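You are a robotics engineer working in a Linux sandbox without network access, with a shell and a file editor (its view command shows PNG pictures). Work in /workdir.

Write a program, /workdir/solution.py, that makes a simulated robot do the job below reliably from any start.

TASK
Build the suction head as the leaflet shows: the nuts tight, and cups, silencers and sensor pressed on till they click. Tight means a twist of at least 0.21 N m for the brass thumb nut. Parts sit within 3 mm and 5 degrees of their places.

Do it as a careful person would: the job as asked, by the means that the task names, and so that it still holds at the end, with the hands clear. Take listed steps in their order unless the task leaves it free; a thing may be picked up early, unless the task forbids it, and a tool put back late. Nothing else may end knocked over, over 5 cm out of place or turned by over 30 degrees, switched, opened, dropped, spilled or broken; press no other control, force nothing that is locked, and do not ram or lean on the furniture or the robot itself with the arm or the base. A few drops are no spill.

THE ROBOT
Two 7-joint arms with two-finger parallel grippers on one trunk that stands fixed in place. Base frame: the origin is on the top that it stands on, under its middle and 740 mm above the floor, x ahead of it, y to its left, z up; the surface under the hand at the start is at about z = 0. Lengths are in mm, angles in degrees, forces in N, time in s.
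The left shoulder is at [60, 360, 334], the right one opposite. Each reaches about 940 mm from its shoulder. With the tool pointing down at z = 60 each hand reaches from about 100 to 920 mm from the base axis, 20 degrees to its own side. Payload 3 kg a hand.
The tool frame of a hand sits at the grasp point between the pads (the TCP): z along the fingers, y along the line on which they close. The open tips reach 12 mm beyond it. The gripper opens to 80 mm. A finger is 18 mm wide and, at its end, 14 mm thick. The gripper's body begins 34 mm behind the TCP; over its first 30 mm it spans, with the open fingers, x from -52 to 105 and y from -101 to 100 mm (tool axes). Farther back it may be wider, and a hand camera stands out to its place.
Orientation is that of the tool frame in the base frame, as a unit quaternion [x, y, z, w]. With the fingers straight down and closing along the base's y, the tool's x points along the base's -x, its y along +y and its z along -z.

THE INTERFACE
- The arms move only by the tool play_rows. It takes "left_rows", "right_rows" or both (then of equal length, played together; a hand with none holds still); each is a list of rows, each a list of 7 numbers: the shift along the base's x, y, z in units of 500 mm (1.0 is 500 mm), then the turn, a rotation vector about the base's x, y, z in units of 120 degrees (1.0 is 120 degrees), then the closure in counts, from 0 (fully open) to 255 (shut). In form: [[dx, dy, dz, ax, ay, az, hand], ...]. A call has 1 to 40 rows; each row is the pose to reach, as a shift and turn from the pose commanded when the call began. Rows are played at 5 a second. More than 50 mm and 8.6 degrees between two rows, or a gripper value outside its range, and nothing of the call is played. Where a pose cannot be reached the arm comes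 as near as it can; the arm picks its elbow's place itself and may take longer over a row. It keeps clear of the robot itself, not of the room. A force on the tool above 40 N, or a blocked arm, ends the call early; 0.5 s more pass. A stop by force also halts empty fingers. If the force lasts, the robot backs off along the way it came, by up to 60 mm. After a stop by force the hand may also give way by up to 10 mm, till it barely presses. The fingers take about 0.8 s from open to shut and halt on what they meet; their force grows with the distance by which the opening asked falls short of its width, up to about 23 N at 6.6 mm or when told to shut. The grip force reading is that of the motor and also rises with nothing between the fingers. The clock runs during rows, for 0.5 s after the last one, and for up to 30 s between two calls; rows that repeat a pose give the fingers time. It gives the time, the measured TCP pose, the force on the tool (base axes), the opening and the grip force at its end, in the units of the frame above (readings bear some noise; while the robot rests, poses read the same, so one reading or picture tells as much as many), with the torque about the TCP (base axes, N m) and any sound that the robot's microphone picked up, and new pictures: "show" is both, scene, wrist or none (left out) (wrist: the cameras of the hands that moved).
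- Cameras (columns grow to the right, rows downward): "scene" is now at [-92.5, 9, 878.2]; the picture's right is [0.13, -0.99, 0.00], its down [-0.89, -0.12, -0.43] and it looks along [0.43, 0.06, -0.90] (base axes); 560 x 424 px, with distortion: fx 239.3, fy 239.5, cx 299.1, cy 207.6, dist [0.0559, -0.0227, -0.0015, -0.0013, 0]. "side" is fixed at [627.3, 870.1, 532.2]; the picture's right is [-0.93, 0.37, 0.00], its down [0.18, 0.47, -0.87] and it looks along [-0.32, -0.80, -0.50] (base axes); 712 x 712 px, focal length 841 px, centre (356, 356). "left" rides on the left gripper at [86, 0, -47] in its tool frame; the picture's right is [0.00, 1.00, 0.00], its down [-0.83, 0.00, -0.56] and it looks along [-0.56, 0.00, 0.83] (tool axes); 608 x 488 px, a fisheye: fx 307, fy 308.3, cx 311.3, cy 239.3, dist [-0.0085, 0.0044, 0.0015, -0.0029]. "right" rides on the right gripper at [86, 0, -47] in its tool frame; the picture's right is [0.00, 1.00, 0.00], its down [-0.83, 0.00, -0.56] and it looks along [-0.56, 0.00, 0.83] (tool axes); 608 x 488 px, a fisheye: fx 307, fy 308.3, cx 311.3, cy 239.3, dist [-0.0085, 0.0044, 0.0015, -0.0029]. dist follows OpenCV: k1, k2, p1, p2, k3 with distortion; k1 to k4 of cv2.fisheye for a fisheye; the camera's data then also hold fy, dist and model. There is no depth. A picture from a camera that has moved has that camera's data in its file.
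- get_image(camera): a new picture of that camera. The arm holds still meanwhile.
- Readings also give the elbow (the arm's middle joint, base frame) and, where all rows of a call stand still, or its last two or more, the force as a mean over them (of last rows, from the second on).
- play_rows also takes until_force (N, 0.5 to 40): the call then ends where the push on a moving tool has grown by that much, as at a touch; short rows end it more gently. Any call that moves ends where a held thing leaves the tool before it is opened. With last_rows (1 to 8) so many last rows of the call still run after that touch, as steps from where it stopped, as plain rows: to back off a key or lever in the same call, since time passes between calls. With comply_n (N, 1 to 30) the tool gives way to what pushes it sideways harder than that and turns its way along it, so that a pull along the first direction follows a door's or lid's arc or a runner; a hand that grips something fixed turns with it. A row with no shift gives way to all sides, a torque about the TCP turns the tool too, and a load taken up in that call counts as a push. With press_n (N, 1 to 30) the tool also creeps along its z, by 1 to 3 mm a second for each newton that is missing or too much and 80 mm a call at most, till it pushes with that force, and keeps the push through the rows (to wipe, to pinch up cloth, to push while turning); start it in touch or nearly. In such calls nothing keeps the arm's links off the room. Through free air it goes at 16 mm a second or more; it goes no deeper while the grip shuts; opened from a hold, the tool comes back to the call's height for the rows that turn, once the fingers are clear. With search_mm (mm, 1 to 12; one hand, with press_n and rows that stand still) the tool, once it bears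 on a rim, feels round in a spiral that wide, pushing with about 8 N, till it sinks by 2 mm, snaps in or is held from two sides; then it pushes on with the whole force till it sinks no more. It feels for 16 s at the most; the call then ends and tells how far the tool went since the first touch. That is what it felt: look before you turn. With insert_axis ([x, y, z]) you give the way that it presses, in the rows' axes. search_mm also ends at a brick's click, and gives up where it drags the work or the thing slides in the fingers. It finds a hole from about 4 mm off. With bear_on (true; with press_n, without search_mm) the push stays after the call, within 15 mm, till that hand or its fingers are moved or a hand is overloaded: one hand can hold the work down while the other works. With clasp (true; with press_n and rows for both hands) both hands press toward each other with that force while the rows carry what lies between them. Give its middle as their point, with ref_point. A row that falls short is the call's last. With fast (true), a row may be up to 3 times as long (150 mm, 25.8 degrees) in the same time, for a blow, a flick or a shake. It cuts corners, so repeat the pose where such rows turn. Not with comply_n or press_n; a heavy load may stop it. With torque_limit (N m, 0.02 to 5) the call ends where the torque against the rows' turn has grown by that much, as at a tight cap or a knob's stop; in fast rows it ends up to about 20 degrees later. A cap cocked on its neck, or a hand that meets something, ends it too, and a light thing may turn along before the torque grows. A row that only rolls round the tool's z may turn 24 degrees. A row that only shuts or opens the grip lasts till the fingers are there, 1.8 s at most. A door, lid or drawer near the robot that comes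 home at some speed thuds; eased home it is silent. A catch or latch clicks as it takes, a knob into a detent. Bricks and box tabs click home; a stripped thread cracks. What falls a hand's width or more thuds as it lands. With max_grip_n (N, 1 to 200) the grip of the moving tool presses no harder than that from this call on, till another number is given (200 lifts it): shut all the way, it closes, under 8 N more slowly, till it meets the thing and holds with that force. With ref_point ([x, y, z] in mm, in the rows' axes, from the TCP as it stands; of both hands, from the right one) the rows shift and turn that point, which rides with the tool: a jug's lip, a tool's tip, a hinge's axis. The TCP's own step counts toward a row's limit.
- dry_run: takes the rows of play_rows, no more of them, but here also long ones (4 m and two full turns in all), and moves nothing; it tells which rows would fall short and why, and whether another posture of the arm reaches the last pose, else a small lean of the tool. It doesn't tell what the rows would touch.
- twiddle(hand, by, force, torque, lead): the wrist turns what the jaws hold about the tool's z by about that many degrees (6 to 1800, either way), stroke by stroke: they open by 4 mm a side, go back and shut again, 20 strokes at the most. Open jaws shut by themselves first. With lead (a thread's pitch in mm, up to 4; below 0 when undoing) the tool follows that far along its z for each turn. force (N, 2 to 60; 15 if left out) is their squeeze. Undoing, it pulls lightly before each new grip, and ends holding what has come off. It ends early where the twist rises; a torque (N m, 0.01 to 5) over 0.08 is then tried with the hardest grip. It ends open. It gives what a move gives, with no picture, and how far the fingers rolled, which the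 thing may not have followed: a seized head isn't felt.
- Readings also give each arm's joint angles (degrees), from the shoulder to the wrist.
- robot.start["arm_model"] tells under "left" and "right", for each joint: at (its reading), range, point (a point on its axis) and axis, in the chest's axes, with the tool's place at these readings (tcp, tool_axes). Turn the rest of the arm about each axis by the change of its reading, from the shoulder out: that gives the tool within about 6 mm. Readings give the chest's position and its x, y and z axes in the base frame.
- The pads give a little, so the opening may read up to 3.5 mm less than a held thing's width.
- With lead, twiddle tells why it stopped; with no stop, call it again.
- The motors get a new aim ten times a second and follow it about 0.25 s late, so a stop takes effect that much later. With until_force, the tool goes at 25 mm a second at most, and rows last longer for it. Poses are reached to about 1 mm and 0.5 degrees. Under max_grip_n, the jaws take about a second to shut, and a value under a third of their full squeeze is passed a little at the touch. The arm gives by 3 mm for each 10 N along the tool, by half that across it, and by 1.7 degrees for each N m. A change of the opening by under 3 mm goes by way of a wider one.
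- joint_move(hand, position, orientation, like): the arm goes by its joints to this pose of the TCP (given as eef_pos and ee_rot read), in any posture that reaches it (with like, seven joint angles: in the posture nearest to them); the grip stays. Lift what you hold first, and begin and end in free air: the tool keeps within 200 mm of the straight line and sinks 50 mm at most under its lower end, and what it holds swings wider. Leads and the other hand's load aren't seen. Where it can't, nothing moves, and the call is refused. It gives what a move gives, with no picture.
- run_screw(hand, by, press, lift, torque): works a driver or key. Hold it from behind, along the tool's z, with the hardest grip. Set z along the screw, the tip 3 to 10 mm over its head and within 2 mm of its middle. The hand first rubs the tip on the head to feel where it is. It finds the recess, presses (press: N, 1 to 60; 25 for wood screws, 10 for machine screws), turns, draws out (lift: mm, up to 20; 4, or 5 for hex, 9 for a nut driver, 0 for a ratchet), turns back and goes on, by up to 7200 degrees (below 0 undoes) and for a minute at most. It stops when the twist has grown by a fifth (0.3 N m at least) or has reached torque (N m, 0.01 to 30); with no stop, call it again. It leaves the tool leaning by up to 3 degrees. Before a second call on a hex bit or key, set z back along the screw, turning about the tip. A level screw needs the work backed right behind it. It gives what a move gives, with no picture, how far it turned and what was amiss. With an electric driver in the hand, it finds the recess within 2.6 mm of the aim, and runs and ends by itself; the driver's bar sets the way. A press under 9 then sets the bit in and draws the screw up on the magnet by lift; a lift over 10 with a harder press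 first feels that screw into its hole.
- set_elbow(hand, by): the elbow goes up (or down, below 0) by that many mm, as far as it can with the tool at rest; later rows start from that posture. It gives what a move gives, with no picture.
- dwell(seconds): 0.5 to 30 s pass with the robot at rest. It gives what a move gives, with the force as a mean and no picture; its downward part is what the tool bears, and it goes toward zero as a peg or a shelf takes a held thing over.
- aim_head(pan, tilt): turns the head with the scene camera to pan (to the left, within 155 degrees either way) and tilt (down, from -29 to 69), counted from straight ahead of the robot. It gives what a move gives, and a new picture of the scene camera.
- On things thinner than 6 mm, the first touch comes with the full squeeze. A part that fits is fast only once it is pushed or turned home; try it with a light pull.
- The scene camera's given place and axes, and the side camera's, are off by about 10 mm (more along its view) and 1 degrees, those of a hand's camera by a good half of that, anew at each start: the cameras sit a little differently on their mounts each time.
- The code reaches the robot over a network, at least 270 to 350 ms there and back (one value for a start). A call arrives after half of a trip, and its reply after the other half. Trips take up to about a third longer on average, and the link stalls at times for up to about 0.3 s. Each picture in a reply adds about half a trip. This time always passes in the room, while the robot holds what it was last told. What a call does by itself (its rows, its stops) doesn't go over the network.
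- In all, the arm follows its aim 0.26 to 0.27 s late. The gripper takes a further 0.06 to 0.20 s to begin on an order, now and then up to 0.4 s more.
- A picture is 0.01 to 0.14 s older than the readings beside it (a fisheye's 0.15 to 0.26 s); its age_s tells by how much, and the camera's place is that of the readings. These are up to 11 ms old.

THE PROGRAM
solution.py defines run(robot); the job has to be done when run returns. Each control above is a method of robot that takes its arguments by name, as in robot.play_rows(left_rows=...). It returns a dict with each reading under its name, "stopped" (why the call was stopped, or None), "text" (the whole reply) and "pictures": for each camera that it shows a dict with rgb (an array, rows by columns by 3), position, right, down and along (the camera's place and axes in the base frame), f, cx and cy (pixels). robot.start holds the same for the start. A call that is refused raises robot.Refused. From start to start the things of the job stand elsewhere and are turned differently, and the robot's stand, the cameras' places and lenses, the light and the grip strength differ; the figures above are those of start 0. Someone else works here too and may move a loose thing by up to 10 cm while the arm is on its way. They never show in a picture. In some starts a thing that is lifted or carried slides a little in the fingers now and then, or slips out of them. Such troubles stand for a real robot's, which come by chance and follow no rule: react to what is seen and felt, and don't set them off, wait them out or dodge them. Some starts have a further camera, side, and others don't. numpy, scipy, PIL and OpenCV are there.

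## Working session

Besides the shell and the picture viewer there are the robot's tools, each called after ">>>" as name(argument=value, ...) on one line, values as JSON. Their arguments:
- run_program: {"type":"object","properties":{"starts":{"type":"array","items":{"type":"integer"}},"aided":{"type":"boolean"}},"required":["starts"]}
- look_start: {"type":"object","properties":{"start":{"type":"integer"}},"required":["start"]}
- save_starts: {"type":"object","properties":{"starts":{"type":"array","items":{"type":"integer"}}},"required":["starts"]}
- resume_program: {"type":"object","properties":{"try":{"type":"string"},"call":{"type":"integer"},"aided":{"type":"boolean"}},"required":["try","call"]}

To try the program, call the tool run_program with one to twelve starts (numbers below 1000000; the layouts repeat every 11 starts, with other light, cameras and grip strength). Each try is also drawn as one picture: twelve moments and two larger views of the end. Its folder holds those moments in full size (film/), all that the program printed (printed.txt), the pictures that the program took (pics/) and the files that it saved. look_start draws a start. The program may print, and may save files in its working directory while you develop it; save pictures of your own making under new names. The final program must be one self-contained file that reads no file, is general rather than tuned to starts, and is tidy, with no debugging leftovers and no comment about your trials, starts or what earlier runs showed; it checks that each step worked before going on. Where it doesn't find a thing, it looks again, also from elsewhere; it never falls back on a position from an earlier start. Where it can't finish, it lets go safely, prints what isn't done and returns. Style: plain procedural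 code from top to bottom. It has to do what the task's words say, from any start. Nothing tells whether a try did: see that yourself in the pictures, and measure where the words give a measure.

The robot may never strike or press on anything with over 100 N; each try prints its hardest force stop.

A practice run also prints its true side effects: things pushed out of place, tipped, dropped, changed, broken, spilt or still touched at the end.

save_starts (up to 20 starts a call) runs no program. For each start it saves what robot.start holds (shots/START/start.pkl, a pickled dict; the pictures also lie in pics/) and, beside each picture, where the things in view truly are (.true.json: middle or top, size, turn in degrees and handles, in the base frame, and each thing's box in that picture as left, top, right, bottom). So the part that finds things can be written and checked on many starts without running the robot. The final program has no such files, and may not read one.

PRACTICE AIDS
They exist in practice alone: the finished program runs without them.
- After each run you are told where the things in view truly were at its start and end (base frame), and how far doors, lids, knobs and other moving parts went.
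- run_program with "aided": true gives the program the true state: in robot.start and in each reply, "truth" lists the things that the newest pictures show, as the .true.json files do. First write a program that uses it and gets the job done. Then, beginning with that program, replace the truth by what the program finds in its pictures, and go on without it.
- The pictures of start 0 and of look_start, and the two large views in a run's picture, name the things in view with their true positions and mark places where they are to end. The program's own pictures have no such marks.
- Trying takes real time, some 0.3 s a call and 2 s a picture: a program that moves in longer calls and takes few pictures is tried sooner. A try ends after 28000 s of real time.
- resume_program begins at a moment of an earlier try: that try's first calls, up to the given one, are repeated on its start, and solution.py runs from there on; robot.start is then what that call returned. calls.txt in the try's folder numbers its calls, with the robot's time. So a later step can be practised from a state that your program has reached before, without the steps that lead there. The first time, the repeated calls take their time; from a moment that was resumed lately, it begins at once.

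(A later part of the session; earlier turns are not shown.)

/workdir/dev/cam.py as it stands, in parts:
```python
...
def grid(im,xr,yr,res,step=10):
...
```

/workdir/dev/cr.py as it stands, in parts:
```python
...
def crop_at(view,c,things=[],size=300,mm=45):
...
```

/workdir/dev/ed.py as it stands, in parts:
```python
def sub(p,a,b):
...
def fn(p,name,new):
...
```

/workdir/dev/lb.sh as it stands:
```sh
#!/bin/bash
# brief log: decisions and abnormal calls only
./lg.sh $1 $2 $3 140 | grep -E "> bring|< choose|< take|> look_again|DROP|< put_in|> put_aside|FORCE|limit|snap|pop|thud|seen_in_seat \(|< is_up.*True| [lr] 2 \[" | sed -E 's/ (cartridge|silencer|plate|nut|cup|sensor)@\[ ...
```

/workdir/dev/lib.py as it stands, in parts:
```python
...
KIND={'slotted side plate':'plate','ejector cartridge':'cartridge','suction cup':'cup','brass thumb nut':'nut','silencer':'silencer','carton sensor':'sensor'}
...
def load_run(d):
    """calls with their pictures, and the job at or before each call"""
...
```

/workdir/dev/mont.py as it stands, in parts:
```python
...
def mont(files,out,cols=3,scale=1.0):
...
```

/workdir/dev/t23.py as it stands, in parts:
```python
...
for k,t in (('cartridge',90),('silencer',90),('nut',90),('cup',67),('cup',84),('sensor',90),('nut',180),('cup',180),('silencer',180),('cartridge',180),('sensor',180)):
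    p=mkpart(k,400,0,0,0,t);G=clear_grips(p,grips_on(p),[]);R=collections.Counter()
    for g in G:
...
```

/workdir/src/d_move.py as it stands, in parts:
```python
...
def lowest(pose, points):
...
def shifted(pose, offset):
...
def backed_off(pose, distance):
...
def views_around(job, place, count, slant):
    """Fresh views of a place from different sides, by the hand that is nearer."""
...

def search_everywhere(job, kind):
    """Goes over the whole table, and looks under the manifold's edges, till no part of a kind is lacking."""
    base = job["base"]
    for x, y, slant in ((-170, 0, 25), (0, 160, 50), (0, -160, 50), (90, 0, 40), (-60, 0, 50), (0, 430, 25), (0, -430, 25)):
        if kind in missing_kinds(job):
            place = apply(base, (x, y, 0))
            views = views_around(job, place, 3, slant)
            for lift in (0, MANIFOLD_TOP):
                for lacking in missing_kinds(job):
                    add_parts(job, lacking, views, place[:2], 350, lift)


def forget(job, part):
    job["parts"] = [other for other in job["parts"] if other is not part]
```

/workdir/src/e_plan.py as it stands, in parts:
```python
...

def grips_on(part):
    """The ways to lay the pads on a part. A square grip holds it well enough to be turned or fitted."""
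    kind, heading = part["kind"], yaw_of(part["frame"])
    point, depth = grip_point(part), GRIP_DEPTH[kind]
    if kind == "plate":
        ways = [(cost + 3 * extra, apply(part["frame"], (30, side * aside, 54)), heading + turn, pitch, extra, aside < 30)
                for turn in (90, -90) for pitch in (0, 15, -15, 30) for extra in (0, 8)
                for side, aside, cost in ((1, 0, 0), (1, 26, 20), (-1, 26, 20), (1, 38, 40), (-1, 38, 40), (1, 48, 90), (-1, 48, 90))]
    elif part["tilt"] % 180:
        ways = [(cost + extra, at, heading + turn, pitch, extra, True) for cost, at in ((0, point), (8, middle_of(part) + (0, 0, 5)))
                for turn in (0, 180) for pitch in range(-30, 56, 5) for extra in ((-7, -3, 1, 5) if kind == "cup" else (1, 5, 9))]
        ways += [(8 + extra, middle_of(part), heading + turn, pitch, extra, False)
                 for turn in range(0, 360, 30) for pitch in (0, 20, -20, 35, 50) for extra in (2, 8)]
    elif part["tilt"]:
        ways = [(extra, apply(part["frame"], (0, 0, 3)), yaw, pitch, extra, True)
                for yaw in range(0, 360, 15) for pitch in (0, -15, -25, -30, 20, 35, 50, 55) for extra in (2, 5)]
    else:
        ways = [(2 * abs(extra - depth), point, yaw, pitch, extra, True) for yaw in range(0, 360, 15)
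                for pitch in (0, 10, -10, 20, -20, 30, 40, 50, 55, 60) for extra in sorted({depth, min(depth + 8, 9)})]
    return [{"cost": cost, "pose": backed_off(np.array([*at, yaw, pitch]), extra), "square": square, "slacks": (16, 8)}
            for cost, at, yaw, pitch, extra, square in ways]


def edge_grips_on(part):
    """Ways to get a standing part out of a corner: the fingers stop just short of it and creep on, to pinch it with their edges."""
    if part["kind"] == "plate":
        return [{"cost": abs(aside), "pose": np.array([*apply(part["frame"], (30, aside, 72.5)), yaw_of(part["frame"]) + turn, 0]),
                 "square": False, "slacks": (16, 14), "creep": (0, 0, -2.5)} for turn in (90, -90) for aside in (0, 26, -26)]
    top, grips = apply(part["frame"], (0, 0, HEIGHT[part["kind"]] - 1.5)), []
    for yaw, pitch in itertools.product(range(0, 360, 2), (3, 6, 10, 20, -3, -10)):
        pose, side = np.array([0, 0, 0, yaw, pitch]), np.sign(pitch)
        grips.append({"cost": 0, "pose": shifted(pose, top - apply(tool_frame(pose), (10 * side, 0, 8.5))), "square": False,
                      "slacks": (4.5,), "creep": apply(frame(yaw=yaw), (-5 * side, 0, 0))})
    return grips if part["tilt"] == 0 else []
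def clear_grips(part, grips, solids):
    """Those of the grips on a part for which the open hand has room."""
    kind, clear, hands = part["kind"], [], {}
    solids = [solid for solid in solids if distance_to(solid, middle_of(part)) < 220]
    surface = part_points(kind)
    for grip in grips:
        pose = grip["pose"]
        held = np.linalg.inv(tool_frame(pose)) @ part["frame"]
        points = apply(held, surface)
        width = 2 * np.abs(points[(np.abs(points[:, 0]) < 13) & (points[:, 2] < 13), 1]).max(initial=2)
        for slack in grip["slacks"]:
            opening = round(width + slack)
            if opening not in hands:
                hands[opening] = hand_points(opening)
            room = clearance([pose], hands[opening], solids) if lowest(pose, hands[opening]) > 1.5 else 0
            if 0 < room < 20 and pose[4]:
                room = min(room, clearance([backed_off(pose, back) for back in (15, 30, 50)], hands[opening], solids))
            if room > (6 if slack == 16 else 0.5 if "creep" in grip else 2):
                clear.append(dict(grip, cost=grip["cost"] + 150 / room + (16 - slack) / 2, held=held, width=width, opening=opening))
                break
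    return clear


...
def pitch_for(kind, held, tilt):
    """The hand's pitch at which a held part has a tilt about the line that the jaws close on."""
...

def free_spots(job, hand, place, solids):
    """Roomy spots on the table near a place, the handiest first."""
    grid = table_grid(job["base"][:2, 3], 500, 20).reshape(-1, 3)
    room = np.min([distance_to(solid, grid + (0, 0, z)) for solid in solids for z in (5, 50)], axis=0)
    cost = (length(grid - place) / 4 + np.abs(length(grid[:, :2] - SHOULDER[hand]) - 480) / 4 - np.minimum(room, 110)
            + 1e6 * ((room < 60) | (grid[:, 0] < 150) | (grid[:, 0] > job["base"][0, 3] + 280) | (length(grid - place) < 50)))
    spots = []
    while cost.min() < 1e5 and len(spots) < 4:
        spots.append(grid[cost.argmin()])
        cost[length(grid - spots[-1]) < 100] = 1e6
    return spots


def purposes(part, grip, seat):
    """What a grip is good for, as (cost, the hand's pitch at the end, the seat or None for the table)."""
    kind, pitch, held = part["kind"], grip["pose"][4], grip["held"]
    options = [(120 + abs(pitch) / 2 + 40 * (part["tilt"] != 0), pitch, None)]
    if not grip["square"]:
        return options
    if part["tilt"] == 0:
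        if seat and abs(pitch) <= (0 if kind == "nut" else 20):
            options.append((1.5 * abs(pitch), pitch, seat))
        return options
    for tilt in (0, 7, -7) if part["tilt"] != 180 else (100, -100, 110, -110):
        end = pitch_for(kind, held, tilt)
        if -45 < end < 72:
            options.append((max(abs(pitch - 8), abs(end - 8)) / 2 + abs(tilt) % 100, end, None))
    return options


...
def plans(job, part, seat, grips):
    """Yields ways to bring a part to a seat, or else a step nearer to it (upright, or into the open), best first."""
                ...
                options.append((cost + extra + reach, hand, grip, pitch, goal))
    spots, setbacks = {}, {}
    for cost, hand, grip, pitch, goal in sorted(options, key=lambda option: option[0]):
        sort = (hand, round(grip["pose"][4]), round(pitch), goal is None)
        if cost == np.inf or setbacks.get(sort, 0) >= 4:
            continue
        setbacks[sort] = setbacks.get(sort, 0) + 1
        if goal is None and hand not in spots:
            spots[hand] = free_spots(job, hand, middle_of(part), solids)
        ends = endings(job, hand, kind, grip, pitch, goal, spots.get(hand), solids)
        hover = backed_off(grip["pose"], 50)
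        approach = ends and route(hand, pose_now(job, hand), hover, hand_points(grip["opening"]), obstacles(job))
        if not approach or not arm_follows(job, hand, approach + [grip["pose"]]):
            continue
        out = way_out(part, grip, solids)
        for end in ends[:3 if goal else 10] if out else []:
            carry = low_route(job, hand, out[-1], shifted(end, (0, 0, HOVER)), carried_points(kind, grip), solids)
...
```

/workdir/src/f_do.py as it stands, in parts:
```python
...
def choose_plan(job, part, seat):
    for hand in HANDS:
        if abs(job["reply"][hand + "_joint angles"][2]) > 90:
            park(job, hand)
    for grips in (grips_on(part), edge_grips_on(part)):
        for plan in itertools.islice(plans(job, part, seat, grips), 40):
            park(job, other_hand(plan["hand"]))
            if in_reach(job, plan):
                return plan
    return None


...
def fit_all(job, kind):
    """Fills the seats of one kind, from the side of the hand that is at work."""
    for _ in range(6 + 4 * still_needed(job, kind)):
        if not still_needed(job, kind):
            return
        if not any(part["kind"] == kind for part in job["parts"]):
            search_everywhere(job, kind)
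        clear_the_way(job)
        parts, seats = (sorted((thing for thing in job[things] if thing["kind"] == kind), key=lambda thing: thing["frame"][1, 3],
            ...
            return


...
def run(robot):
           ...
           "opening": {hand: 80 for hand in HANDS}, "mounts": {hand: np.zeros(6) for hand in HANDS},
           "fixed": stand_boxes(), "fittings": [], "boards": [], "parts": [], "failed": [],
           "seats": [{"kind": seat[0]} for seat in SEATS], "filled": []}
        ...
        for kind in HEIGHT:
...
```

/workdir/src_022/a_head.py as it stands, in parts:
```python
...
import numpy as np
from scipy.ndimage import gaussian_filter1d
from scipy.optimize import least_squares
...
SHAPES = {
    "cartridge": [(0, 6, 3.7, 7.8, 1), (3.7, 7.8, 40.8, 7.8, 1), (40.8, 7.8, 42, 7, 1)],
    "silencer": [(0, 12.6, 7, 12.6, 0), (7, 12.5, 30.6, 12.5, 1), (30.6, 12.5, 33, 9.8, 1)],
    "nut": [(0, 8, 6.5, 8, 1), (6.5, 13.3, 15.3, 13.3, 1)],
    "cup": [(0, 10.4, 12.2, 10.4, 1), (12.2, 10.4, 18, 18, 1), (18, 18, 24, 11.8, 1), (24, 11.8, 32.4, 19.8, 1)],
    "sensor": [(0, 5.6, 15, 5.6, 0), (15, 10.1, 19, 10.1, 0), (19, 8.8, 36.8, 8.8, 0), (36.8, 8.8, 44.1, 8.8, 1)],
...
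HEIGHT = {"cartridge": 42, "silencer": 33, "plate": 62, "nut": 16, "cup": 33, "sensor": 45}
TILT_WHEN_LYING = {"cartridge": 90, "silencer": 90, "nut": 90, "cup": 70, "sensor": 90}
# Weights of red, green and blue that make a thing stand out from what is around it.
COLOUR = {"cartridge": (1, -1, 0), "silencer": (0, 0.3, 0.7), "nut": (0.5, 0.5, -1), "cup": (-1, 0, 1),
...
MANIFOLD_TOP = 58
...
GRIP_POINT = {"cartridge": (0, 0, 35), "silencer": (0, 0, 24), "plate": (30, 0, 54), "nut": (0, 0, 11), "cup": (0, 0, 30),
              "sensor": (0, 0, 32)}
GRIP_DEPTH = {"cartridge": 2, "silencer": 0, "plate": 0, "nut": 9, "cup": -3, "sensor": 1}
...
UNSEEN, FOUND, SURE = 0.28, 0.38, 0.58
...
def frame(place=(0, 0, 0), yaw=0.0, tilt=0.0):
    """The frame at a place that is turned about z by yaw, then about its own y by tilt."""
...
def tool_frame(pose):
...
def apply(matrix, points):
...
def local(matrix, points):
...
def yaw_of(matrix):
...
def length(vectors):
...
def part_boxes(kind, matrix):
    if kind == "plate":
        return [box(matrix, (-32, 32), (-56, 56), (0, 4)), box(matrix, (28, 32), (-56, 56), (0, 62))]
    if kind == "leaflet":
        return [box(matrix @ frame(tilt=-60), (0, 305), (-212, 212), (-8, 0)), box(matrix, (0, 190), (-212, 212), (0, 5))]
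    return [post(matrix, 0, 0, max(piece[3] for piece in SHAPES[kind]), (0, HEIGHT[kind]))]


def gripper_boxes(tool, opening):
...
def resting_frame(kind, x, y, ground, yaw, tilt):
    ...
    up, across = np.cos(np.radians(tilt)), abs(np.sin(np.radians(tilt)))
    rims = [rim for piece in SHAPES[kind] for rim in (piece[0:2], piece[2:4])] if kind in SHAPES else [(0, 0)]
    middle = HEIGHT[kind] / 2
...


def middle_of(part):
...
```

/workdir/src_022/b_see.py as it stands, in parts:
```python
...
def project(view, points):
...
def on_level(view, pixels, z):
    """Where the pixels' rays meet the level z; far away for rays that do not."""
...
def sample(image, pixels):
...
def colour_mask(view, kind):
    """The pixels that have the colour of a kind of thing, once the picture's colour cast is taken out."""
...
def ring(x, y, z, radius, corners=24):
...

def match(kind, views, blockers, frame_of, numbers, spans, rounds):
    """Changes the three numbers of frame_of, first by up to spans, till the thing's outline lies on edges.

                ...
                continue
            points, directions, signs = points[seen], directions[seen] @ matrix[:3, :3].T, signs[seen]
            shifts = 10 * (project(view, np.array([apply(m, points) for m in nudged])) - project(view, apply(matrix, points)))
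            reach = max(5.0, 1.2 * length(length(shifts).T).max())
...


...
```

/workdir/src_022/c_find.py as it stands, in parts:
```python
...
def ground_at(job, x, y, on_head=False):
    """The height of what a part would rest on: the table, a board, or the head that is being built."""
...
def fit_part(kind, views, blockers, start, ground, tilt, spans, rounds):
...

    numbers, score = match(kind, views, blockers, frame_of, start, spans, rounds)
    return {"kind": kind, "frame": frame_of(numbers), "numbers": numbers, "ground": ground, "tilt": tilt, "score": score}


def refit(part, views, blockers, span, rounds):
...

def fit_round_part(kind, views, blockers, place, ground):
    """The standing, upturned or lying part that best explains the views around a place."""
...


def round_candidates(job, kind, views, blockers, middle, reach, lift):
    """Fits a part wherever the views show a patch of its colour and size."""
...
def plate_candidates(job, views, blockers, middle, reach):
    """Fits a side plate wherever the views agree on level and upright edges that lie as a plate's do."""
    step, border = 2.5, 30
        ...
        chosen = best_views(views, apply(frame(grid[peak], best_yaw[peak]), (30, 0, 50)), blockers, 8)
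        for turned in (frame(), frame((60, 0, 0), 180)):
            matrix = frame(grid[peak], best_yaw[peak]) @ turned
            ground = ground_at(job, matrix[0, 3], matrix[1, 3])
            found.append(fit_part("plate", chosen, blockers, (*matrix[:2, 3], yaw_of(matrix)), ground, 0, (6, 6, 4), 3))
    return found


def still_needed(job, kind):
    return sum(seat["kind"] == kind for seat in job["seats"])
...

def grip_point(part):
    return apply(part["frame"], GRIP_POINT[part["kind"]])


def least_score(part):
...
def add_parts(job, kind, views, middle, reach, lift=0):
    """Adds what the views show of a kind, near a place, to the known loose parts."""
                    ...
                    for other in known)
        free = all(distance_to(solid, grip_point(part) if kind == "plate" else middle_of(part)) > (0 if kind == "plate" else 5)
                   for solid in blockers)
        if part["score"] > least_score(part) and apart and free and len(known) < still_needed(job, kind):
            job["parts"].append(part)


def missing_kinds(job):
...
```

```bash
cd /workdir/dev; ./lb.sh 025_start212 256 312 26;  python cr.py 025_start212 385 395 354 -14 74 45
```

```text
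#256 t667 r 2 [263.0 56.8 125.4] 134.7 -0.3 op 0.0
> put_aside right cup grip(held [-0.7 0.0 26.6])
> look_again
> bring cup@[221.9 73.9 16.4] t70 s0.67
< (right table grip [221.9 73.9 18.4 353.2 0.0] end [180.3 99.9 18.4 90.0 0.0]) cpu 1.6 
#270 t705 r 2 [221.1 74.1 18.2] -7.3 -0.1 op 32.8
#271 t706 r 2 [221.1 74.1 18.2] -7.3 -0.1 op 53.5
> look_again cup@[220.9 74.1 16.4] t70 s0.63
< take None cup@[220.9 74.1 16.4] t70 s0.63
> bring cup@[223.6 67.7 16.4] t70 s0.69
< (right table grip [222.9 67.9 18.3 171.0 20.0] end [179.3 99.6 18.3 180.0 20.0]) cpu 1.0 
#281 t733 r 2 [224.1 67.9 17.8] 172.1 19.7 op 33.3
#282 t734 r 2 [224.1 67.8 17.7] 172.1 19.7 op 57.8
> look_again cup@[224.2 67.9 16.4] t70 s0.67
< take None cup@[224.2 67.9 16.4] t70 s0.67
> bring cup@[221.0 62.2 16.4] t70 s0.66
< (right table grip [220.5 62.6 18.3 145.7 20.0] end [179.5 99.6 18.3 180.0 20.0]) cpu 1.8 
#296 t774 r 2 [220.3 63.1 18.1] 146.0 19.9 op 41.5
#297 t776 r 2 [220.3 63.1 18.1] 146.0 19.9 op 64.9
> look_again cup@[221.3 62.1 16.4] t70 s0.63
< take None cup@[221.3 62.1 16.4] t70 s0.63
> bring cup@[218.7 60.7 16.4] t70 s0.67
< (left table grip [218.7 60.7 18.4 322.2 0.0] end [179.7 -100.3 18.4 270.0 0.0]) cpu 1.8 
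#312 t816 l 2 [217.7 62.1 19.4] -38.5 0.2 op 42.4
{'name': 'suction cup', 'centre': [353.0, -14.0, 74.0], 'size': [38.0, 38.0, 33.0], 'yaw': 90.0, 'tilt': 66, 'foot_top_z': [44.0, 103.0]}
```

View /workdir/v/a.png

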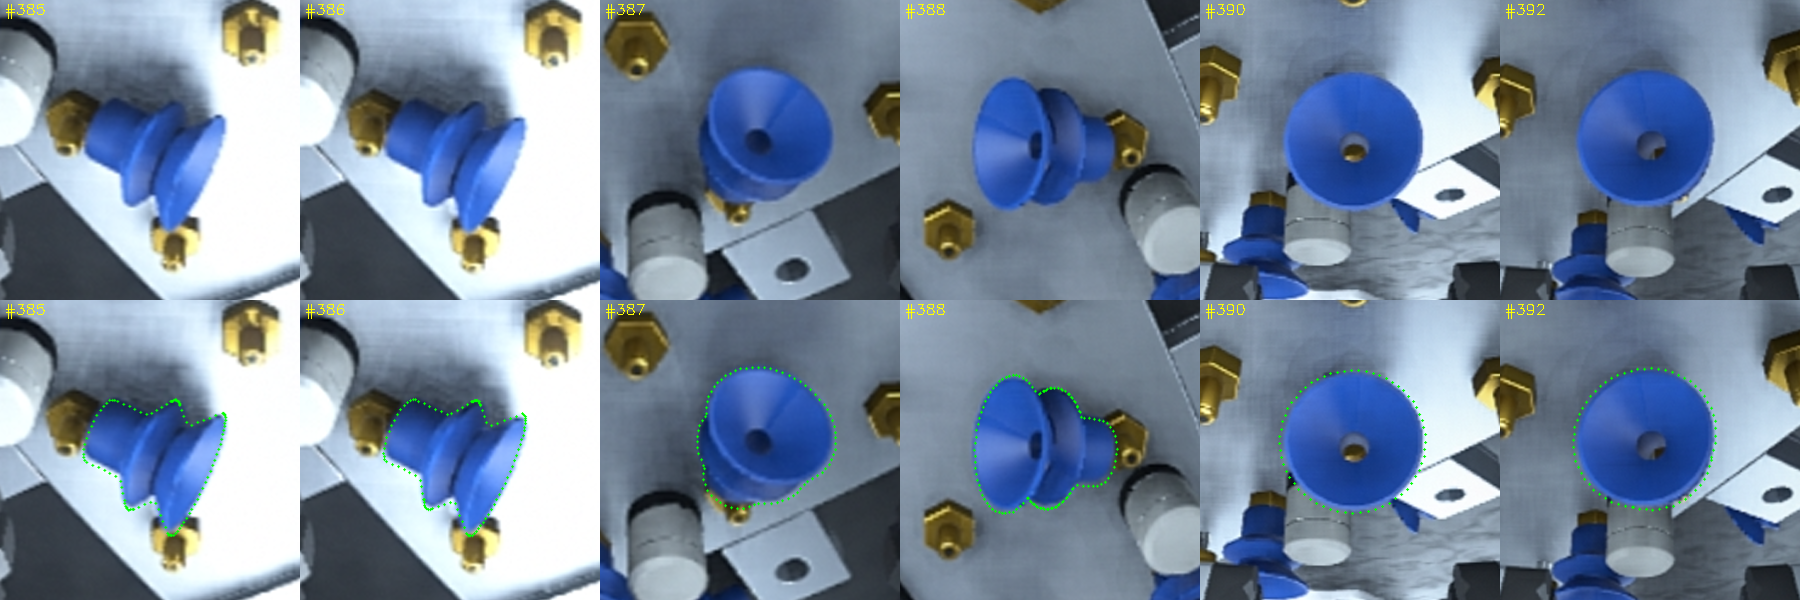

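```bash
cd /workdir/dev; cat > t24.py <<'E'
from cr import *
ims=[]
for d,a,b,c in (('025_start199',35,38,None),('025_start199',51,53,None),('025_start202',61,70,None)):
    C,J,V=load_run(d)
    for v in [v for v in V if a<=v['n']<=b][:4]:
        T=[t for t in v['truth'] or [] if 'cartridge' in t['name'] and t.get('tilt',0)>5]
        if T: ims.append(crop_at(v,min(T,key=lambda t:length(t['centre']-v['camera'][:3,3]))['centre'],[],220,32))
mont(ims,'/workdir/v/a.png',7)
E
python t24.py
```

```text
(no output)
```

View /workdir/v/a.png

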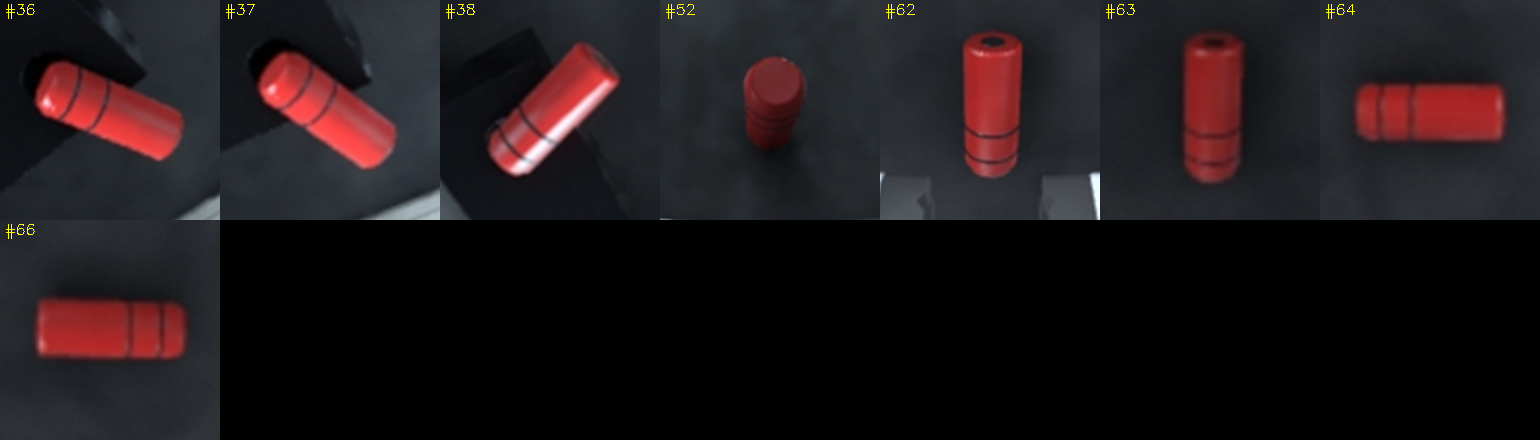

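```bash
cd /workdir; cp -r src src_025; cd dev; cat > e1.py <<'E'
from ed import *
sub('a_head.py','''TILT_WHEN_LYING = {"cartridge": 90, "silencer": 90, "nut": 90, "cup": 70, "sensor": 90}
''','''# How far a round part may lean and still fall back onto its foot, and the two tilts at which a cup can lie.
LEAN = {"cartridge": 7, "silencer": 20, "nut": 24, "cup": 15, "sensor": 6}
CUP_TILTS = (67, 84)
''')
sub('a_head.py','if kind in SHAPES else [(0, 0)]','if kind in SHAPES else [(0, 32)]')
sub('a_head.py','import gaussian_filter1d','import gaussian_filter1d, grey_closing')
sub('b_see.py','def match(kind, views, blockers, frame_of, numbers, spans, rounds):','def match(kind, views, blockers, frame_of, numbers, spans, rounds, stands_out=True):')
sub('b_see.py','signs[seen]\n','signs[seen] * stands_out\n')
sub('c_find.py','match(kind, views, blockers, frame_of, start, spans, rounds)','match(kind, views, blockers, frame_of, start, spans, rounds, kind != "silencer" or ground != MANIFOLD_TOP)')
fn('c_find.py','fit_round_part','''
def rings_at_foot(cartridge, views):
    """Whether the views show a lying cartridge's two dark rings at the end that was taken for its foot."""
    lead = 0
    for view in views:
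        x, y, _ = local(cartridge["frame"], view["camera"][:3, 3])
        flank = apply(cartridge["frame"] @ frame(yaw=np.degrees(np.arctan2(y, x))), np.linspace((7.8, 0, 4), (7.8, 0, 38), 80))
        red = sample(view["rgb"], project(view, flank[None]))[0, :, 0] + 1.0
        dips = 1 - red / grey_closing(red, 11)
        lead += dips[:40].sum() - dips[40:].sum()
    return lead > 0


def fit_round_part(kind, views, blockers, place, ground):
    """The standing, upturned or lying part that best explains the views around a place."""
    x, y = place[:2]
    standing = fit_part(kind, views, blockers, (x, y, 0), ground, 0, (10, 10, 0), 3)
    trials = [fit_part(kind, views[:3], blockers, (x, y, 0), ground, 180, (10, 10, 0), 2)]
    for yaw, tilt in itertools.product(range(0, 360, 60), CUP_TILTS if kind == "cup" else (90,)):
        start = (*apply(frame((x, y, 0), yaw), (-19 * (kind == "sensor"), 0, 0))[:2], yaw)
        trials.append(fit_part(kind, views[:3], blockers, start, ground, tilt, (12, 12, 35), 2))
    trials = [refit(trial, views, blockers, 4, 2) for trial in sorted(trials, key=lambda trial: -trial["score"])[:3]]
    best = max([standing] + trials, key=lambda trial: trial["score"] + 0.04 * (trial["tilt"] == 0))
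    if kind == "cartridge" and best["tilt"] == 90 and not rings_at_foot(best, views):
        return fit_part(kind, views, blockers, best["numbers"] + (0, 0, 180), ground, 90, (2, 2, 4), 2)
    return best
''')
sub('c_find.py','''        for turned in (frame(), frame((60, 0, 0), 180)):
            matrix = frame(grid[peak], best_yaw[peak]) @ turned
            ground = ground_at(job, matrix[0, 3], matrix[1, 3])
            found.append(fit_part("plate", chosen, blockers, (*matrix[:2, 3], yaw_of(matrix)), ground, 0, (6, 6, 4), 3))
''','''        for about_wall, tilt in itertools.product((frame(), frame((60, 0, 0), 180)), (0, 90)):
            matrix = frame(grid[peak], best_yaw[peak]) @ about_wall
            start, ground = (*matrix[:2, 3], yaw_of(matrix) + 2 * tilt), ground_at(job, matrix[0, 3], matrix[1, 3])
            found.append(fit_part("plate", chosen, blockers, start, ground, tilt, (6, 6, 4), 3))
''')
sub('c_find.py','''    """Fits a side plate wherever the views agree on level and upright edges that lie as a plate's do."""''','''    """Fits a side plate, on its foot and on its wall, wherever the views agree on edges that lie as a plate's do."""''')
sub('c_find.py','''def still_needed(''','''def silencers_on_manifold(job, views, blockers):
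    """Fits a silencer all over the manifold's top, where it doesn't stand out by its colour."""
    places = [apply(job["base"], (x, y, 0)) for x in range(-45, 46, 18) for y in range(-144, 145, 18)]
    return [fit_round_part("silencer", views, blockers, place, MANIFOLD_TOP) for place in places]


def still_needed(''')
sub('c_find.py','''    if kind == "plate":
        found = [] if lift else plate_candidates(job, views, blockers, middle, reach)
    else:
        found = round_candidates(job, kind, views, blockers, middle, reach, lift)
''','''    if kind == "plate":
        found = plate_candidates(job, views, blockers, middle, reach) if views and not lift else []
    else:
        found = round_candidates(job, kind, views, blockers, middle, reach, lift)
    if kind == "silencer" and lift and length(middle - job["base"][:2, 3]) < 200:
        found += silencers_on_manifold(job, views, blockers)
''')
E
python e1.py; cat > t25.py <<'E'
"""offline look_again: what is found, against the truth"""
from cr import *
def test(d,items):
    C,J,V=load_run(d)
    for n,kind in items:
        vs=[v for v in V if v['n']>n and v['opening']>75][:3];job=dict(J[max(k for k in J if k<=n)]);job['parts']=[]
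        job['seats']=[{'kind':kind}]*4
        mid=np.mean([on_level(v,[(v['cx'],v['cy'])],20)[0] for v in vs],0)[:2];t=time.time()
        for lift in (0,MANIFOLD_TOP): add_parts(job,kind,vs,mid,220,lift)
        T={tuple(local(job['base'],x['centre']).round().astype(int).tolist())+(x.get('tilt',0),) for v in vs[-1:] for x in v['truth'] or [] if KIND.get(x['name'])==kind and np.abs(x['centre'][:2]-mid).max()<220}
        print(d[-3:],n,kind,'%.0fs'%(time.time()-t),[(*local(job['base'],middle_of(p)).round().astype(int).tolist(),p['tilt'],round(p['numbers'][2])%360,round(float(p['score']),2)) for p in job['parts']],'TRUE',T,flush=True)
if __name__=='__main__':
    for a in sys.argv[1:]:
        d,r=a.split(':');test(d if '_' in d else '025_start'+d,[(int(x[3:]),[k for k in HEIGHT if k[:3]==x[:3]][0]) for x in r.split(',')])
E
python t25.py 199:car20,car32,sil123 201:sil121,cup666,car18 206:sil62,pla92 207:sil108,cup567,sen630 > o1.txt & python t25.py 212:sil57,sen790 213:sil58,pla92 202:pla324,pla397,pla430,cup663,sen835,car61 203:cup1596 > o2.txt; wait; cat o1.txt o2.txt
```

```text
199 20 cartridge 0s [] TRUE {(-71, -192, 8, 90), (-98, -202, 21, 0)}
199 32 cartridge 0s [(104, 37, 72, 90, 20, 0.58)] TRUE {(105, 38, 72, 90)}
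199 123 silencer 22s [(41, -24, 71, 90, 55, 0.62)] TRUE {(88, -30, 81, 0), (41, -25, 71, 90)}
201 121 silencer 21s [(-45, -29, 74, 0, 0, 0.64)] TRUE {(-45, -29, 75, 0), (88, 30, 81, 0)}
201 666 cup 0s [(59, -106, 16, 67, 221, 0.5)] TRUE {(-32, -58, 82, 0), (59, -107, 16, 68)}
201 18 cartridge 0s [(-115, -232, 21, 0, 0, 0.71), (93, -37, 72, 90, 312, 0.71)] TRUE {(-114, -232, 21, 0), (93, -36, 72, 90)}
206 62 silencer 18s [(-12, 29, 74, 0, 0, 0.61)] TRUE {(-12, 29, 75, 0)}
206 92 plate 1s [(-16, -248, 32, 90, 251, 0.56), (-5, -126, 31, 0, 270, 0.34)] TRUE {(-16, -248, 32, 90)}
207 108 silencer 19s [(-7, 30, 74, 0, 0, 0.47)] TRUE {(88, -30, 81, 0), (-7, 31, 75, 0)}
207 567 cup 0s [(183, 200, 16, 67, 256, 0.44)] TRUE {(-32, -58, 82, 0), (181, 198, 22, 161), (32, -58, 82, 0), (-32, 58, 82, 0), (7, -42, 75, 83)}
207 630 sensor 1s [] TRUE set()
212 57 silencer 21s [(-30, 30, 74, 0, 0, 0.5)] TRUE {(-30, 30, 75, 0)}
212 790 sensor 0s [(-201, -41, 10, 90, 92, 0.64)] TRUE set()
213 58 silencer 20s [(-22, -34, 74, 0, 0, 0.69)] TRUE {(-22, -33, 75, 0), (-69, -195, 17, 0)}
213 92 plate 1s [(-28, 231, 32, 90, 106, 0.63), (9, 126, 31, 0, 90, 0.35), (-12, 175, 31, 0, 106, 0.33)] TRUE {(-28, 231, 32, 90)}
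202 324 plate 1s [(-30, 242, 32, 90, 113, 0.57), (-4, 126, 31, 0, 90, 0.35)] TRUE {(-30, 242, 32, 90)}
202 397 plate 1s [(31, 211, 32, 90, 291, 0.62), (10, 266, 31, 0, 291, 0.39), (55, 220, 32, 90, 291, 0.38)] TRUE {(31, 211, 32, 90)}
202 430 plate 1s [] TRUE {(42, 285, 40, 19)}
202 663 cup 0s [(154, -347, 18, 84, 115, 0.62)] TRUE {(154, -348, 17, 84)}
202 835 sensor 0s [] TRUE set()
202 61 cartridge 0s [(175, 381, 8, 90, 209, 0.69)] TRUE {(175, 380, 8, 90)}
203 1596 cup 1s [(-114, 108, 16, 67, 146, 0.67), (-17, 44, 76, 84, 311, 0.63)] TRUE {(-17, 44, 76, 86), (-32, -58, 82, 0), (-114, 108, 16, 68), (32, 58, 82, 0)}
```

```bash
cd /workdir/dev; cat > t26.py <<'E'
from cr import *
ims=[]
for a in sys.argv[1:]:
    d,n=a.split(':');C,J,V=load_run(d if '_' in d else '025_start'+d)
    ims+=[v['file'] for v in V if v['n']>int(n) and v['opening']>75][:3]
mont(ims,'/workdir/v/a.png',3 if len(ims)<7 else 6,0.55)
E
python t26.py 199:20 207:567 207:630 202:835
```

```text
(no output)
```

View /workdir/v/a.png

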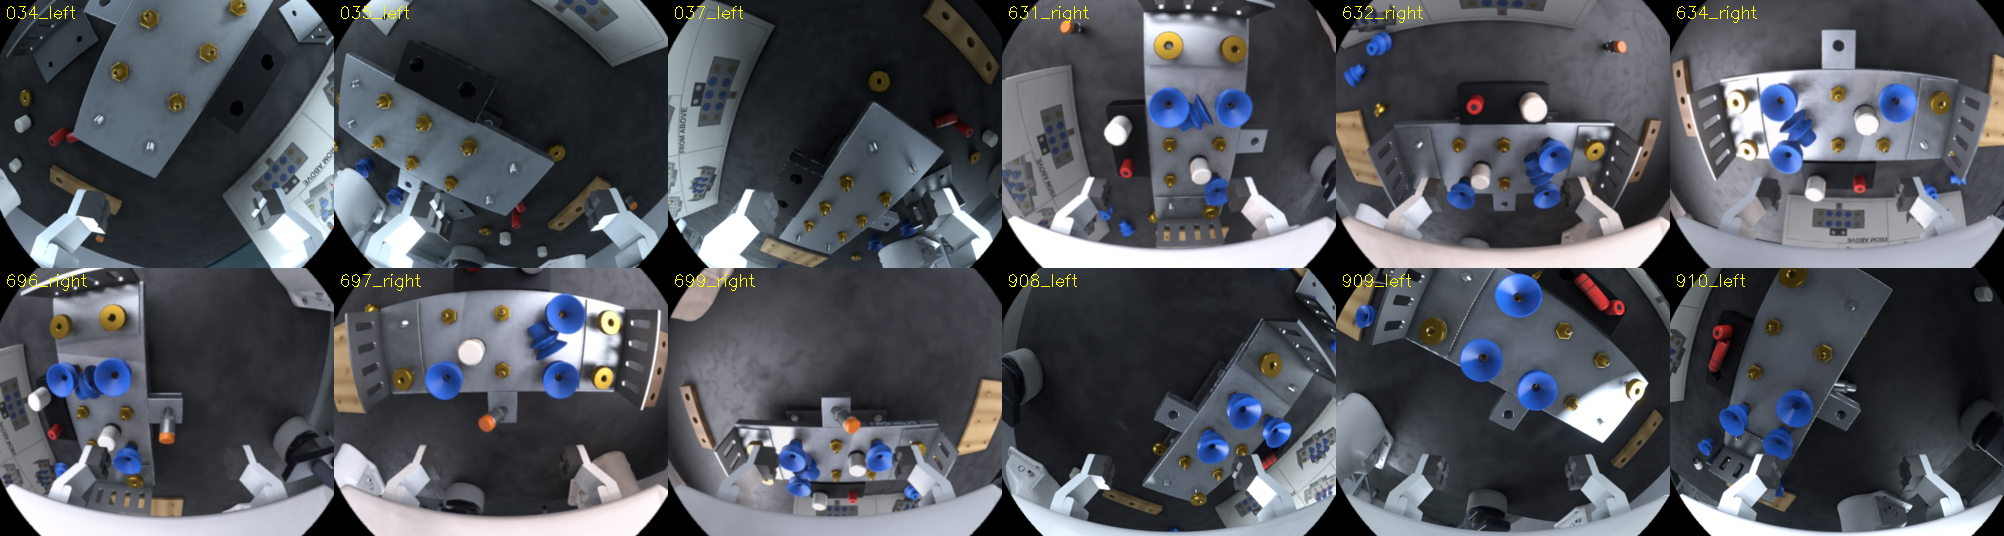

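```bash
cd /workdir/dev; cat > e2.py <<'E'
from ed import *
fn('b_see.py','blobs','''
def blobs(view, kind, z, smallest, largest, known=()):
    """The middles, on the level z, of the patches of a colour, beside some known posts, with areas (square mm) between two sizes."""
    mask = colour_mask(view, kind)
    for matrix, half, radius in known:
        rims = apply(matrix, np.vstack([ring(0, 0, side * half[2], radius + 1) for side in (1, -1)]))
        cv2.fillConvexPoly(mask, cv2.convexHull(np.rint(project(view, rims)).astype(np.int32)), 0)
    _, _, stats, middles = cv2.connectedComponentsWithStats(mask)
    places = on_level(view, middles[1:], z)
    areas = stats[1:, cv2.CC_STAT_AREA] * (length(places - view["camera"][:3, 3]) / view["f"]) ** 2
    return places[(areas > smallest) & (areas < largest) & (stats[1:, cv2.CC_STAT_AREA] > 15)]
''')
sub('c_find.py','''    spots = []
    for view in views:
        places = blobs(view, kind, level, largest / 10, largest)
''','''    spots, alike = [], [part_boxes(kind, thing["frame"])[0] for thing in job["parts"] + job["filled"] if thing["kind"] == kind]
    for view in views:
        places = blobs(view, kind, level, largest / 10, largest, alike + job["fittings"] * (kind == "nut" and lift > 0))
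''')
sub('c_find.py','''def grip_point(part):
    return apply(part["frame"], GRIP_POINT[part["kind"]])
''','''def grip_point(part):
    on_its_wall = part["kind"] == "plate" and part["tilt"]
    return apply(part["frame"], (-24, 0, 2) if on_its_wall else GRIP_POINT[part["kind"]])
''')
sub('c_find.py','(0 if kind == "plate" else 5)','(1.5 if kind == "plate" else 5)')
sub('c_find.py','''        if part["score"] > least_score(part) and apart and free and len(known) < still_needed(job, kind):
            job["parts"].append(part)
''','''        if apart and free and len(known) < still_needed(job, kind):
            job["parts" if part["score"] > least_score(part) else "doubtful"].append(part)
''')
fn('d_move.py','search_everywhere','''
def search_everywhere(job, kind):
    """Goes over the table and the head till no part of a kind is lacking. Failing that, it takes up the likeliest doubtful find."""
    job["doubtful"] = []
    for x, y, slant in ((-170, 0, 25), (0, 160, 50), (0, -160, 50), (90, 0, 40), (-60, 0, 50), (0, 430, 25), (0, -430, 25), (0, 0, 20)):
        if kind in missing_kinds(job):
            place = apply(job["base"], (x, y, 0))
            views = views_around(job, place, 3, slant)
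            for lift in (0, MANIFOLD_TOP):
                for lacking in missing_kinds(job):
                    add_parts(job, lacking, views, place[:2], 350, lift)
    likely = [part for part in job["doubtful"] if part["kind"] == kind and part["score"] > UNSEEN and failures_at(job, part) < 2]
    if likely and kind in missing_kinds(job):
        job["parts"].append(max(likely, key=lambda part: part["score"]))


def failures_at(job, part):
    return sum(length(pose[:3] - grip_point(part)) < 30 for pose in job["failed"])
''')
fn('e_plan.py','grips_on','''
def grips_on(part):
    """The ways to lay the pads on a part. A square grip holds it well enough to be turned or fitted."""
    kind, heading = part["kind"], yaw_of(part["frame"])
    point, depth = grip_point(part), GRIP_DEPTH[kind]
    if kind == "plate":
        ways = [(cost + 3 * extra, point + side * aside * part["frame"][:3, 1], heading + turn, pitch, extra, aside < 30 and not part["tilt"])
                for turn in (90, -90) for pitch in (0, 15, -15, 30) for extra in (0, 8)
                for side, aside, cost in ((1, 0, 0), (1, 26, 20), (-1, 26, 20), (1, 38, 40), (-1, 38, 40), (1, 48, 90), (-1, 48, 90))]
    elif part["tilt"] % 180:
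        ways = [(cost + extra, at, heading + turn, pitch, extra, True) for cost, at in ((0, point), (8, middle_of(part) + (0, 0, 5)))
                for turn in (0, 180) for pitch in range(-30, 56, 5) for extra in ((-7, -3, 1, 5) if kind == "cup" else (1, 5, 9))]
        ways += [(15 + extra, middle_of(part) + (0, 0, 4), heading + turn, pitch, extra, False)
                 for turn in range(0, 360, 30) for pitch in (0, 20, -20, 35, 50) for extra in (0, 6)]
    elif part["tilt"]:
        ways = [(extra - z, apply(part["frame"], (0, 0, z)), yaw, pitch, extra, True)
                for yaw in range(0, 360, 15) for pitch in (0, -15, -25, -30, 20, 35, 45, 55) for z, extra in ((3, 2), (3, 5), (-1, 4))]
    else:
        ways = [(2 * abs(extra - depth), point, yaw, pitch, extra, True) for yaw in range(0, 360, 15)
                for pitch in (0, 10, -10, 20, -20, 30, 40, 50, 55, 60) for extra in sorted({depth, min(depth + 8, 9)})]
    sure = part["score"] > least_score(part)
    return [{"cost": cost, "pose": backed_off(np.array([*at, yaw, pitch]), extra), "square": square and sure,
             "slacks": (16, 8) if sure else (30, 16, 8)} for cost, at, yaw, pitch, extra, square in ways]


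def side_grips_on(part):
    """Ways to get a round part out of a corner: it lies by one finger of the wide open jaws, which sweeps it to their middle."""
    lying = part["tilt"] % 180 > 0
    point = middle_of(part) + (0, 0, 4) if lying else middle_of(part) + (0, 0, HEIGHT[part["kind"]] / 2 - 4)
    poses = [backed_off(np.array([*point, yaw, pitch]), extra) for yaw in range(0, 360, 10) for pitch in (0, -15, 15, 30, 45, 55) for extra in (5, 9)]
    return [{"cost": abs(aside), "pose": shifted(pose, aside * tool_frame(pose)[:3, 1]), "square": False, "slacks": (7,), "aside": aside}
            for pose in poses for aside in (0, 14, -14, 22, -22) if part["kind"] != "plate"]
''')
sub('e_plan.py','''        held = np.linalg.inv(tool_frame(pose)) @ part["frame"]
''','''        held = frame((0, grip.get("aside", 0), 0)) @ np.linalg.inv(tool_frame(pose)) @ part["frame"]
''')
sub('e_plan.py','''            opening = round(width + slack)
''','''            opening = round(width + slack + 2 * abs(grip.get("aside", 0)))
''')
sub('e_plan.py','if lowest(pose, hands[opening]) > 1.5 else 0','if opening <= 80 and lowest(pose, hands[opening]) > 1.5 else 0')
sub('e_plan.py','''            if room > (6 if slack == 16 else 0.5 if "creep" in grip else 2):
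                clear.append(dict(grip, cost=grip["cost"] + 150 / room + (16 - slack) / 2, held=held, width=width, opening=opening))
''','''            if room > (6 if slack >= 16 else 0.5 if "creep" in grip else 2):
                cost = grip["cost"] + 150 / room + (16 - slack) / 2
                clear.append(dict(grip, cost=cost, held=held, width=width, slack=slack, opening=opening))
''')
sub('e_plan.py','''    for tilt in (0, 7, -7) if part["tilt"] != 180 else (100, -100, 110, -110):
        end = pitch_for(kind, held, tilt)
        if -45 < end < 72:
            options.append((max(abs(pitch - 8), abs(end - 8)) / 2 + abs(tilt) % 100, end, None))
''','''    for share in (0, 0.5, -0.5, 1, -1):
        end = pitch_for(kind, held, LEAN[kind] * share if part["tilt"] != 180 else np.copysign(90, share) + 20 * share)
        if -45 < end < 72:
            options.append((max(abs(pitch - 8), abs(end - 8)) / 2 + 12 * share ** 2, end, None))
''')
sub('e_plan.py','''def free_spots(job, hand, place, solids):
    """Roomy spots on the table near a place, the handiest first."""''','''def free_spots(job, hand, place, solids, least_x=150):
    """Roomy spots on the table near a place, the handiest first."""''')
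sub('e_plan.py','''- np.minimum(room, 110)
            + 1e6''','''- np.minimum(room, 110)
            + np.maximum(least_x - grid[:, 0], 0)
            + 1e6''')
sub('e_plan.py','free_spots(job, hand, middle_of(part), solids)','free_spots(job, hand, middle_of(part), solids, 300 if part["tilt"] else 150)')
sub('f_do.py','for grips in (grips_on(part), edge_grips_on(part)):\n        for plan in itertools.islice(plans(job, part, seat, grips), 40):','for grips in (grips_on, edge_grips_on, side_grips_on):\n        for plan in itertools.islice(plans(job, part, seat, grips(part)), 40):')
sub('f_do.py','"parts": [], "failed": []','"parts": [], "doubtful": [], "failed": []')
E
python e2.py; sed -i "s/job\['parts'\]=\[\]$/job['parts']=[];job['doubtful']=[]/; s/for p in job\['parts'\]\],'TRUE'/for p in job['parts']+job['doubtful'][:1]],'TRUE'/" t25.py; python t23.py | cut -c1-420; python t25.py 207:cup567,sen630 202:sen835,pla397 213:pla92
```

```text
cartridge 90 {(-20, 70): 1, (-20, 66): 1, (-20, 63): 1, (-15, 72): 1, (-15, 68): 1, (50, -33): 1, (-30, 60): 1, (-30, 56): 1, (-30, 53): 1, (-25, 58): 2}
silencer 90 {(35, -35): 2, (40, -30): 4, (45, -35): 1, (45, -25): 4, (50, -30): 4, (50, -20): 4, (-30, 60): 1, (-30, 50): 3, (-30, 40): 3, (-25, 55): 5, (-25, 45): 5, (-20, 60): 2, (-20, 50): 5, (-15, 55): 5, (-10, 60): 3, (55, -25): 2, (55, -15): 2}
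nut 90 {(40, -26): 4, (45, -21): 4, (50, -28): 3, (50, -16): 4, (-30, 48): 1, (-30, 36): 2, (-25, 41): 3, (-25, 53): 1, (-20, 46): 2, (-15, 51): 2, (55, -11): 2, (55, -23): 1}
cup 67 {(15, -37): 1, (20, -32): 4, (25, -34): 3, (25, -27): 6, (30, -30): 5, (30, -22): 6, (30, -37): 1, (35, -32): 3, (35, -24): 6, (35, -17): 6, (40, -27): 5, (40, -19): 6, (40, -34): 3, (40, -12): 6, (45, -22): 5, (45, -14): 6, (45, -30): 5, (45, -7): 6, (45, -37): 1, (50, -17): 6, (50, -10): 7, (50, -24): 6, (50, -2): 8, (50, -32): 4, (55, -12): 5, (55, -5): 6, (55, -20): 5, (55, 3): 6, (55, -27): 5, (-30, 37): 
cup 84 {(35, -34): 3, (40, -29): 6, (40, -36): 1, (45, -32): 4, (45, -24): 6, (50, -26): 5, (50, -19): 6, (50, -34): 2, (55, -29): 4, (55, -22): 4, (55, -14): 5, (55, -36): 1, (-30, 54): 3, (-30, 62): 2, (-30, 46): 5, (-30, 39): 5, (-25, 59): 3, (-25, 52): 6, (-25, 44): 6, (-25, 66): 1, (-20, 56): 4, (-20, 49): 6, (-20, 64): 2, (-15, 62): 3, (-15, 54): 6, (-10, 59): 3, (-10, 66): 1, (-5, 64): 3}
sensor 90 {(45, -39): 1, (-25, 65): 1, (-25, 68): 1, (-25, 62): 1, (-25, 59): 3, (-20, 67): 1, (-20, 64): 1, (-15, 69): 1, (50, -34): 2, (55, -35): 1, (55, -32): 1, (55, -29): 1, (-30, 57): 2, (-30, 54): 2, (-30, 60): 1}
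nut 180 {(-15, 55): 24, (-25, 45): 48, (-30, 50): 24, (-30, 40): 24, (45, -25): 24}
cup 180 {(-15, 55): 72, (-25, 55): 72, (-25, 45): 72, (-30, 50): 72, (-30, 40): 72, (35, -35): 72, (45, -25): 72, (55, -25): 72, (55, -15): 72}
silencer 180 {(-15, 55): 72, (-25, 45): 72, (-25, 55): 48, (-30, 50): 72, (-30, 40): 72, (45, -25): 72, (55, -25): 72, (55, -15): 72}
cartridge 180 {(-15, 55): 72, (-25, 45): 72, (-30, 40): 72, (-30, 50): 48, (45, -25): 72, (55, -15): 72, (55, -25): 48}
sensor 180 {(-15, 55): 72, (-25, 45): 72, (-30, 50): 72, (-30, 40): 72, (45, -25): 72, (55, -25): 72, (55, -15): 72}
207 567 cup 1s [(183, 200, 16, 67, 256, 0.44), (7, -43, 76, 84, 214, 0.48)] TRUE {(-32, -58, 82, 0), (181, 198, 22, 161), (32, -58, 82, 0), (-32, 58, 82, 0), (7, -42, 75, 83)}
207 630 sensor 1s [(-80, 57, 22, 0, 0, 0.22)] TRUE set()
202 835 sensor 0s [] TRUE set()
202 397 plate 1s [(31, 211, 32, 90, 291, 0.62), (55, 220, 32, 90, 291, 0.38), (-2, 198, 32, 90, 291, 0.3)] TRUE {(31, 211, 32, 90)}
213 92 plate 1s [(-28, 231, 32, 90, 106, 0.63), (6, 241, 32, 90, 106, 0.3)] TRUE {(-28, 231, 32, 90)}
```

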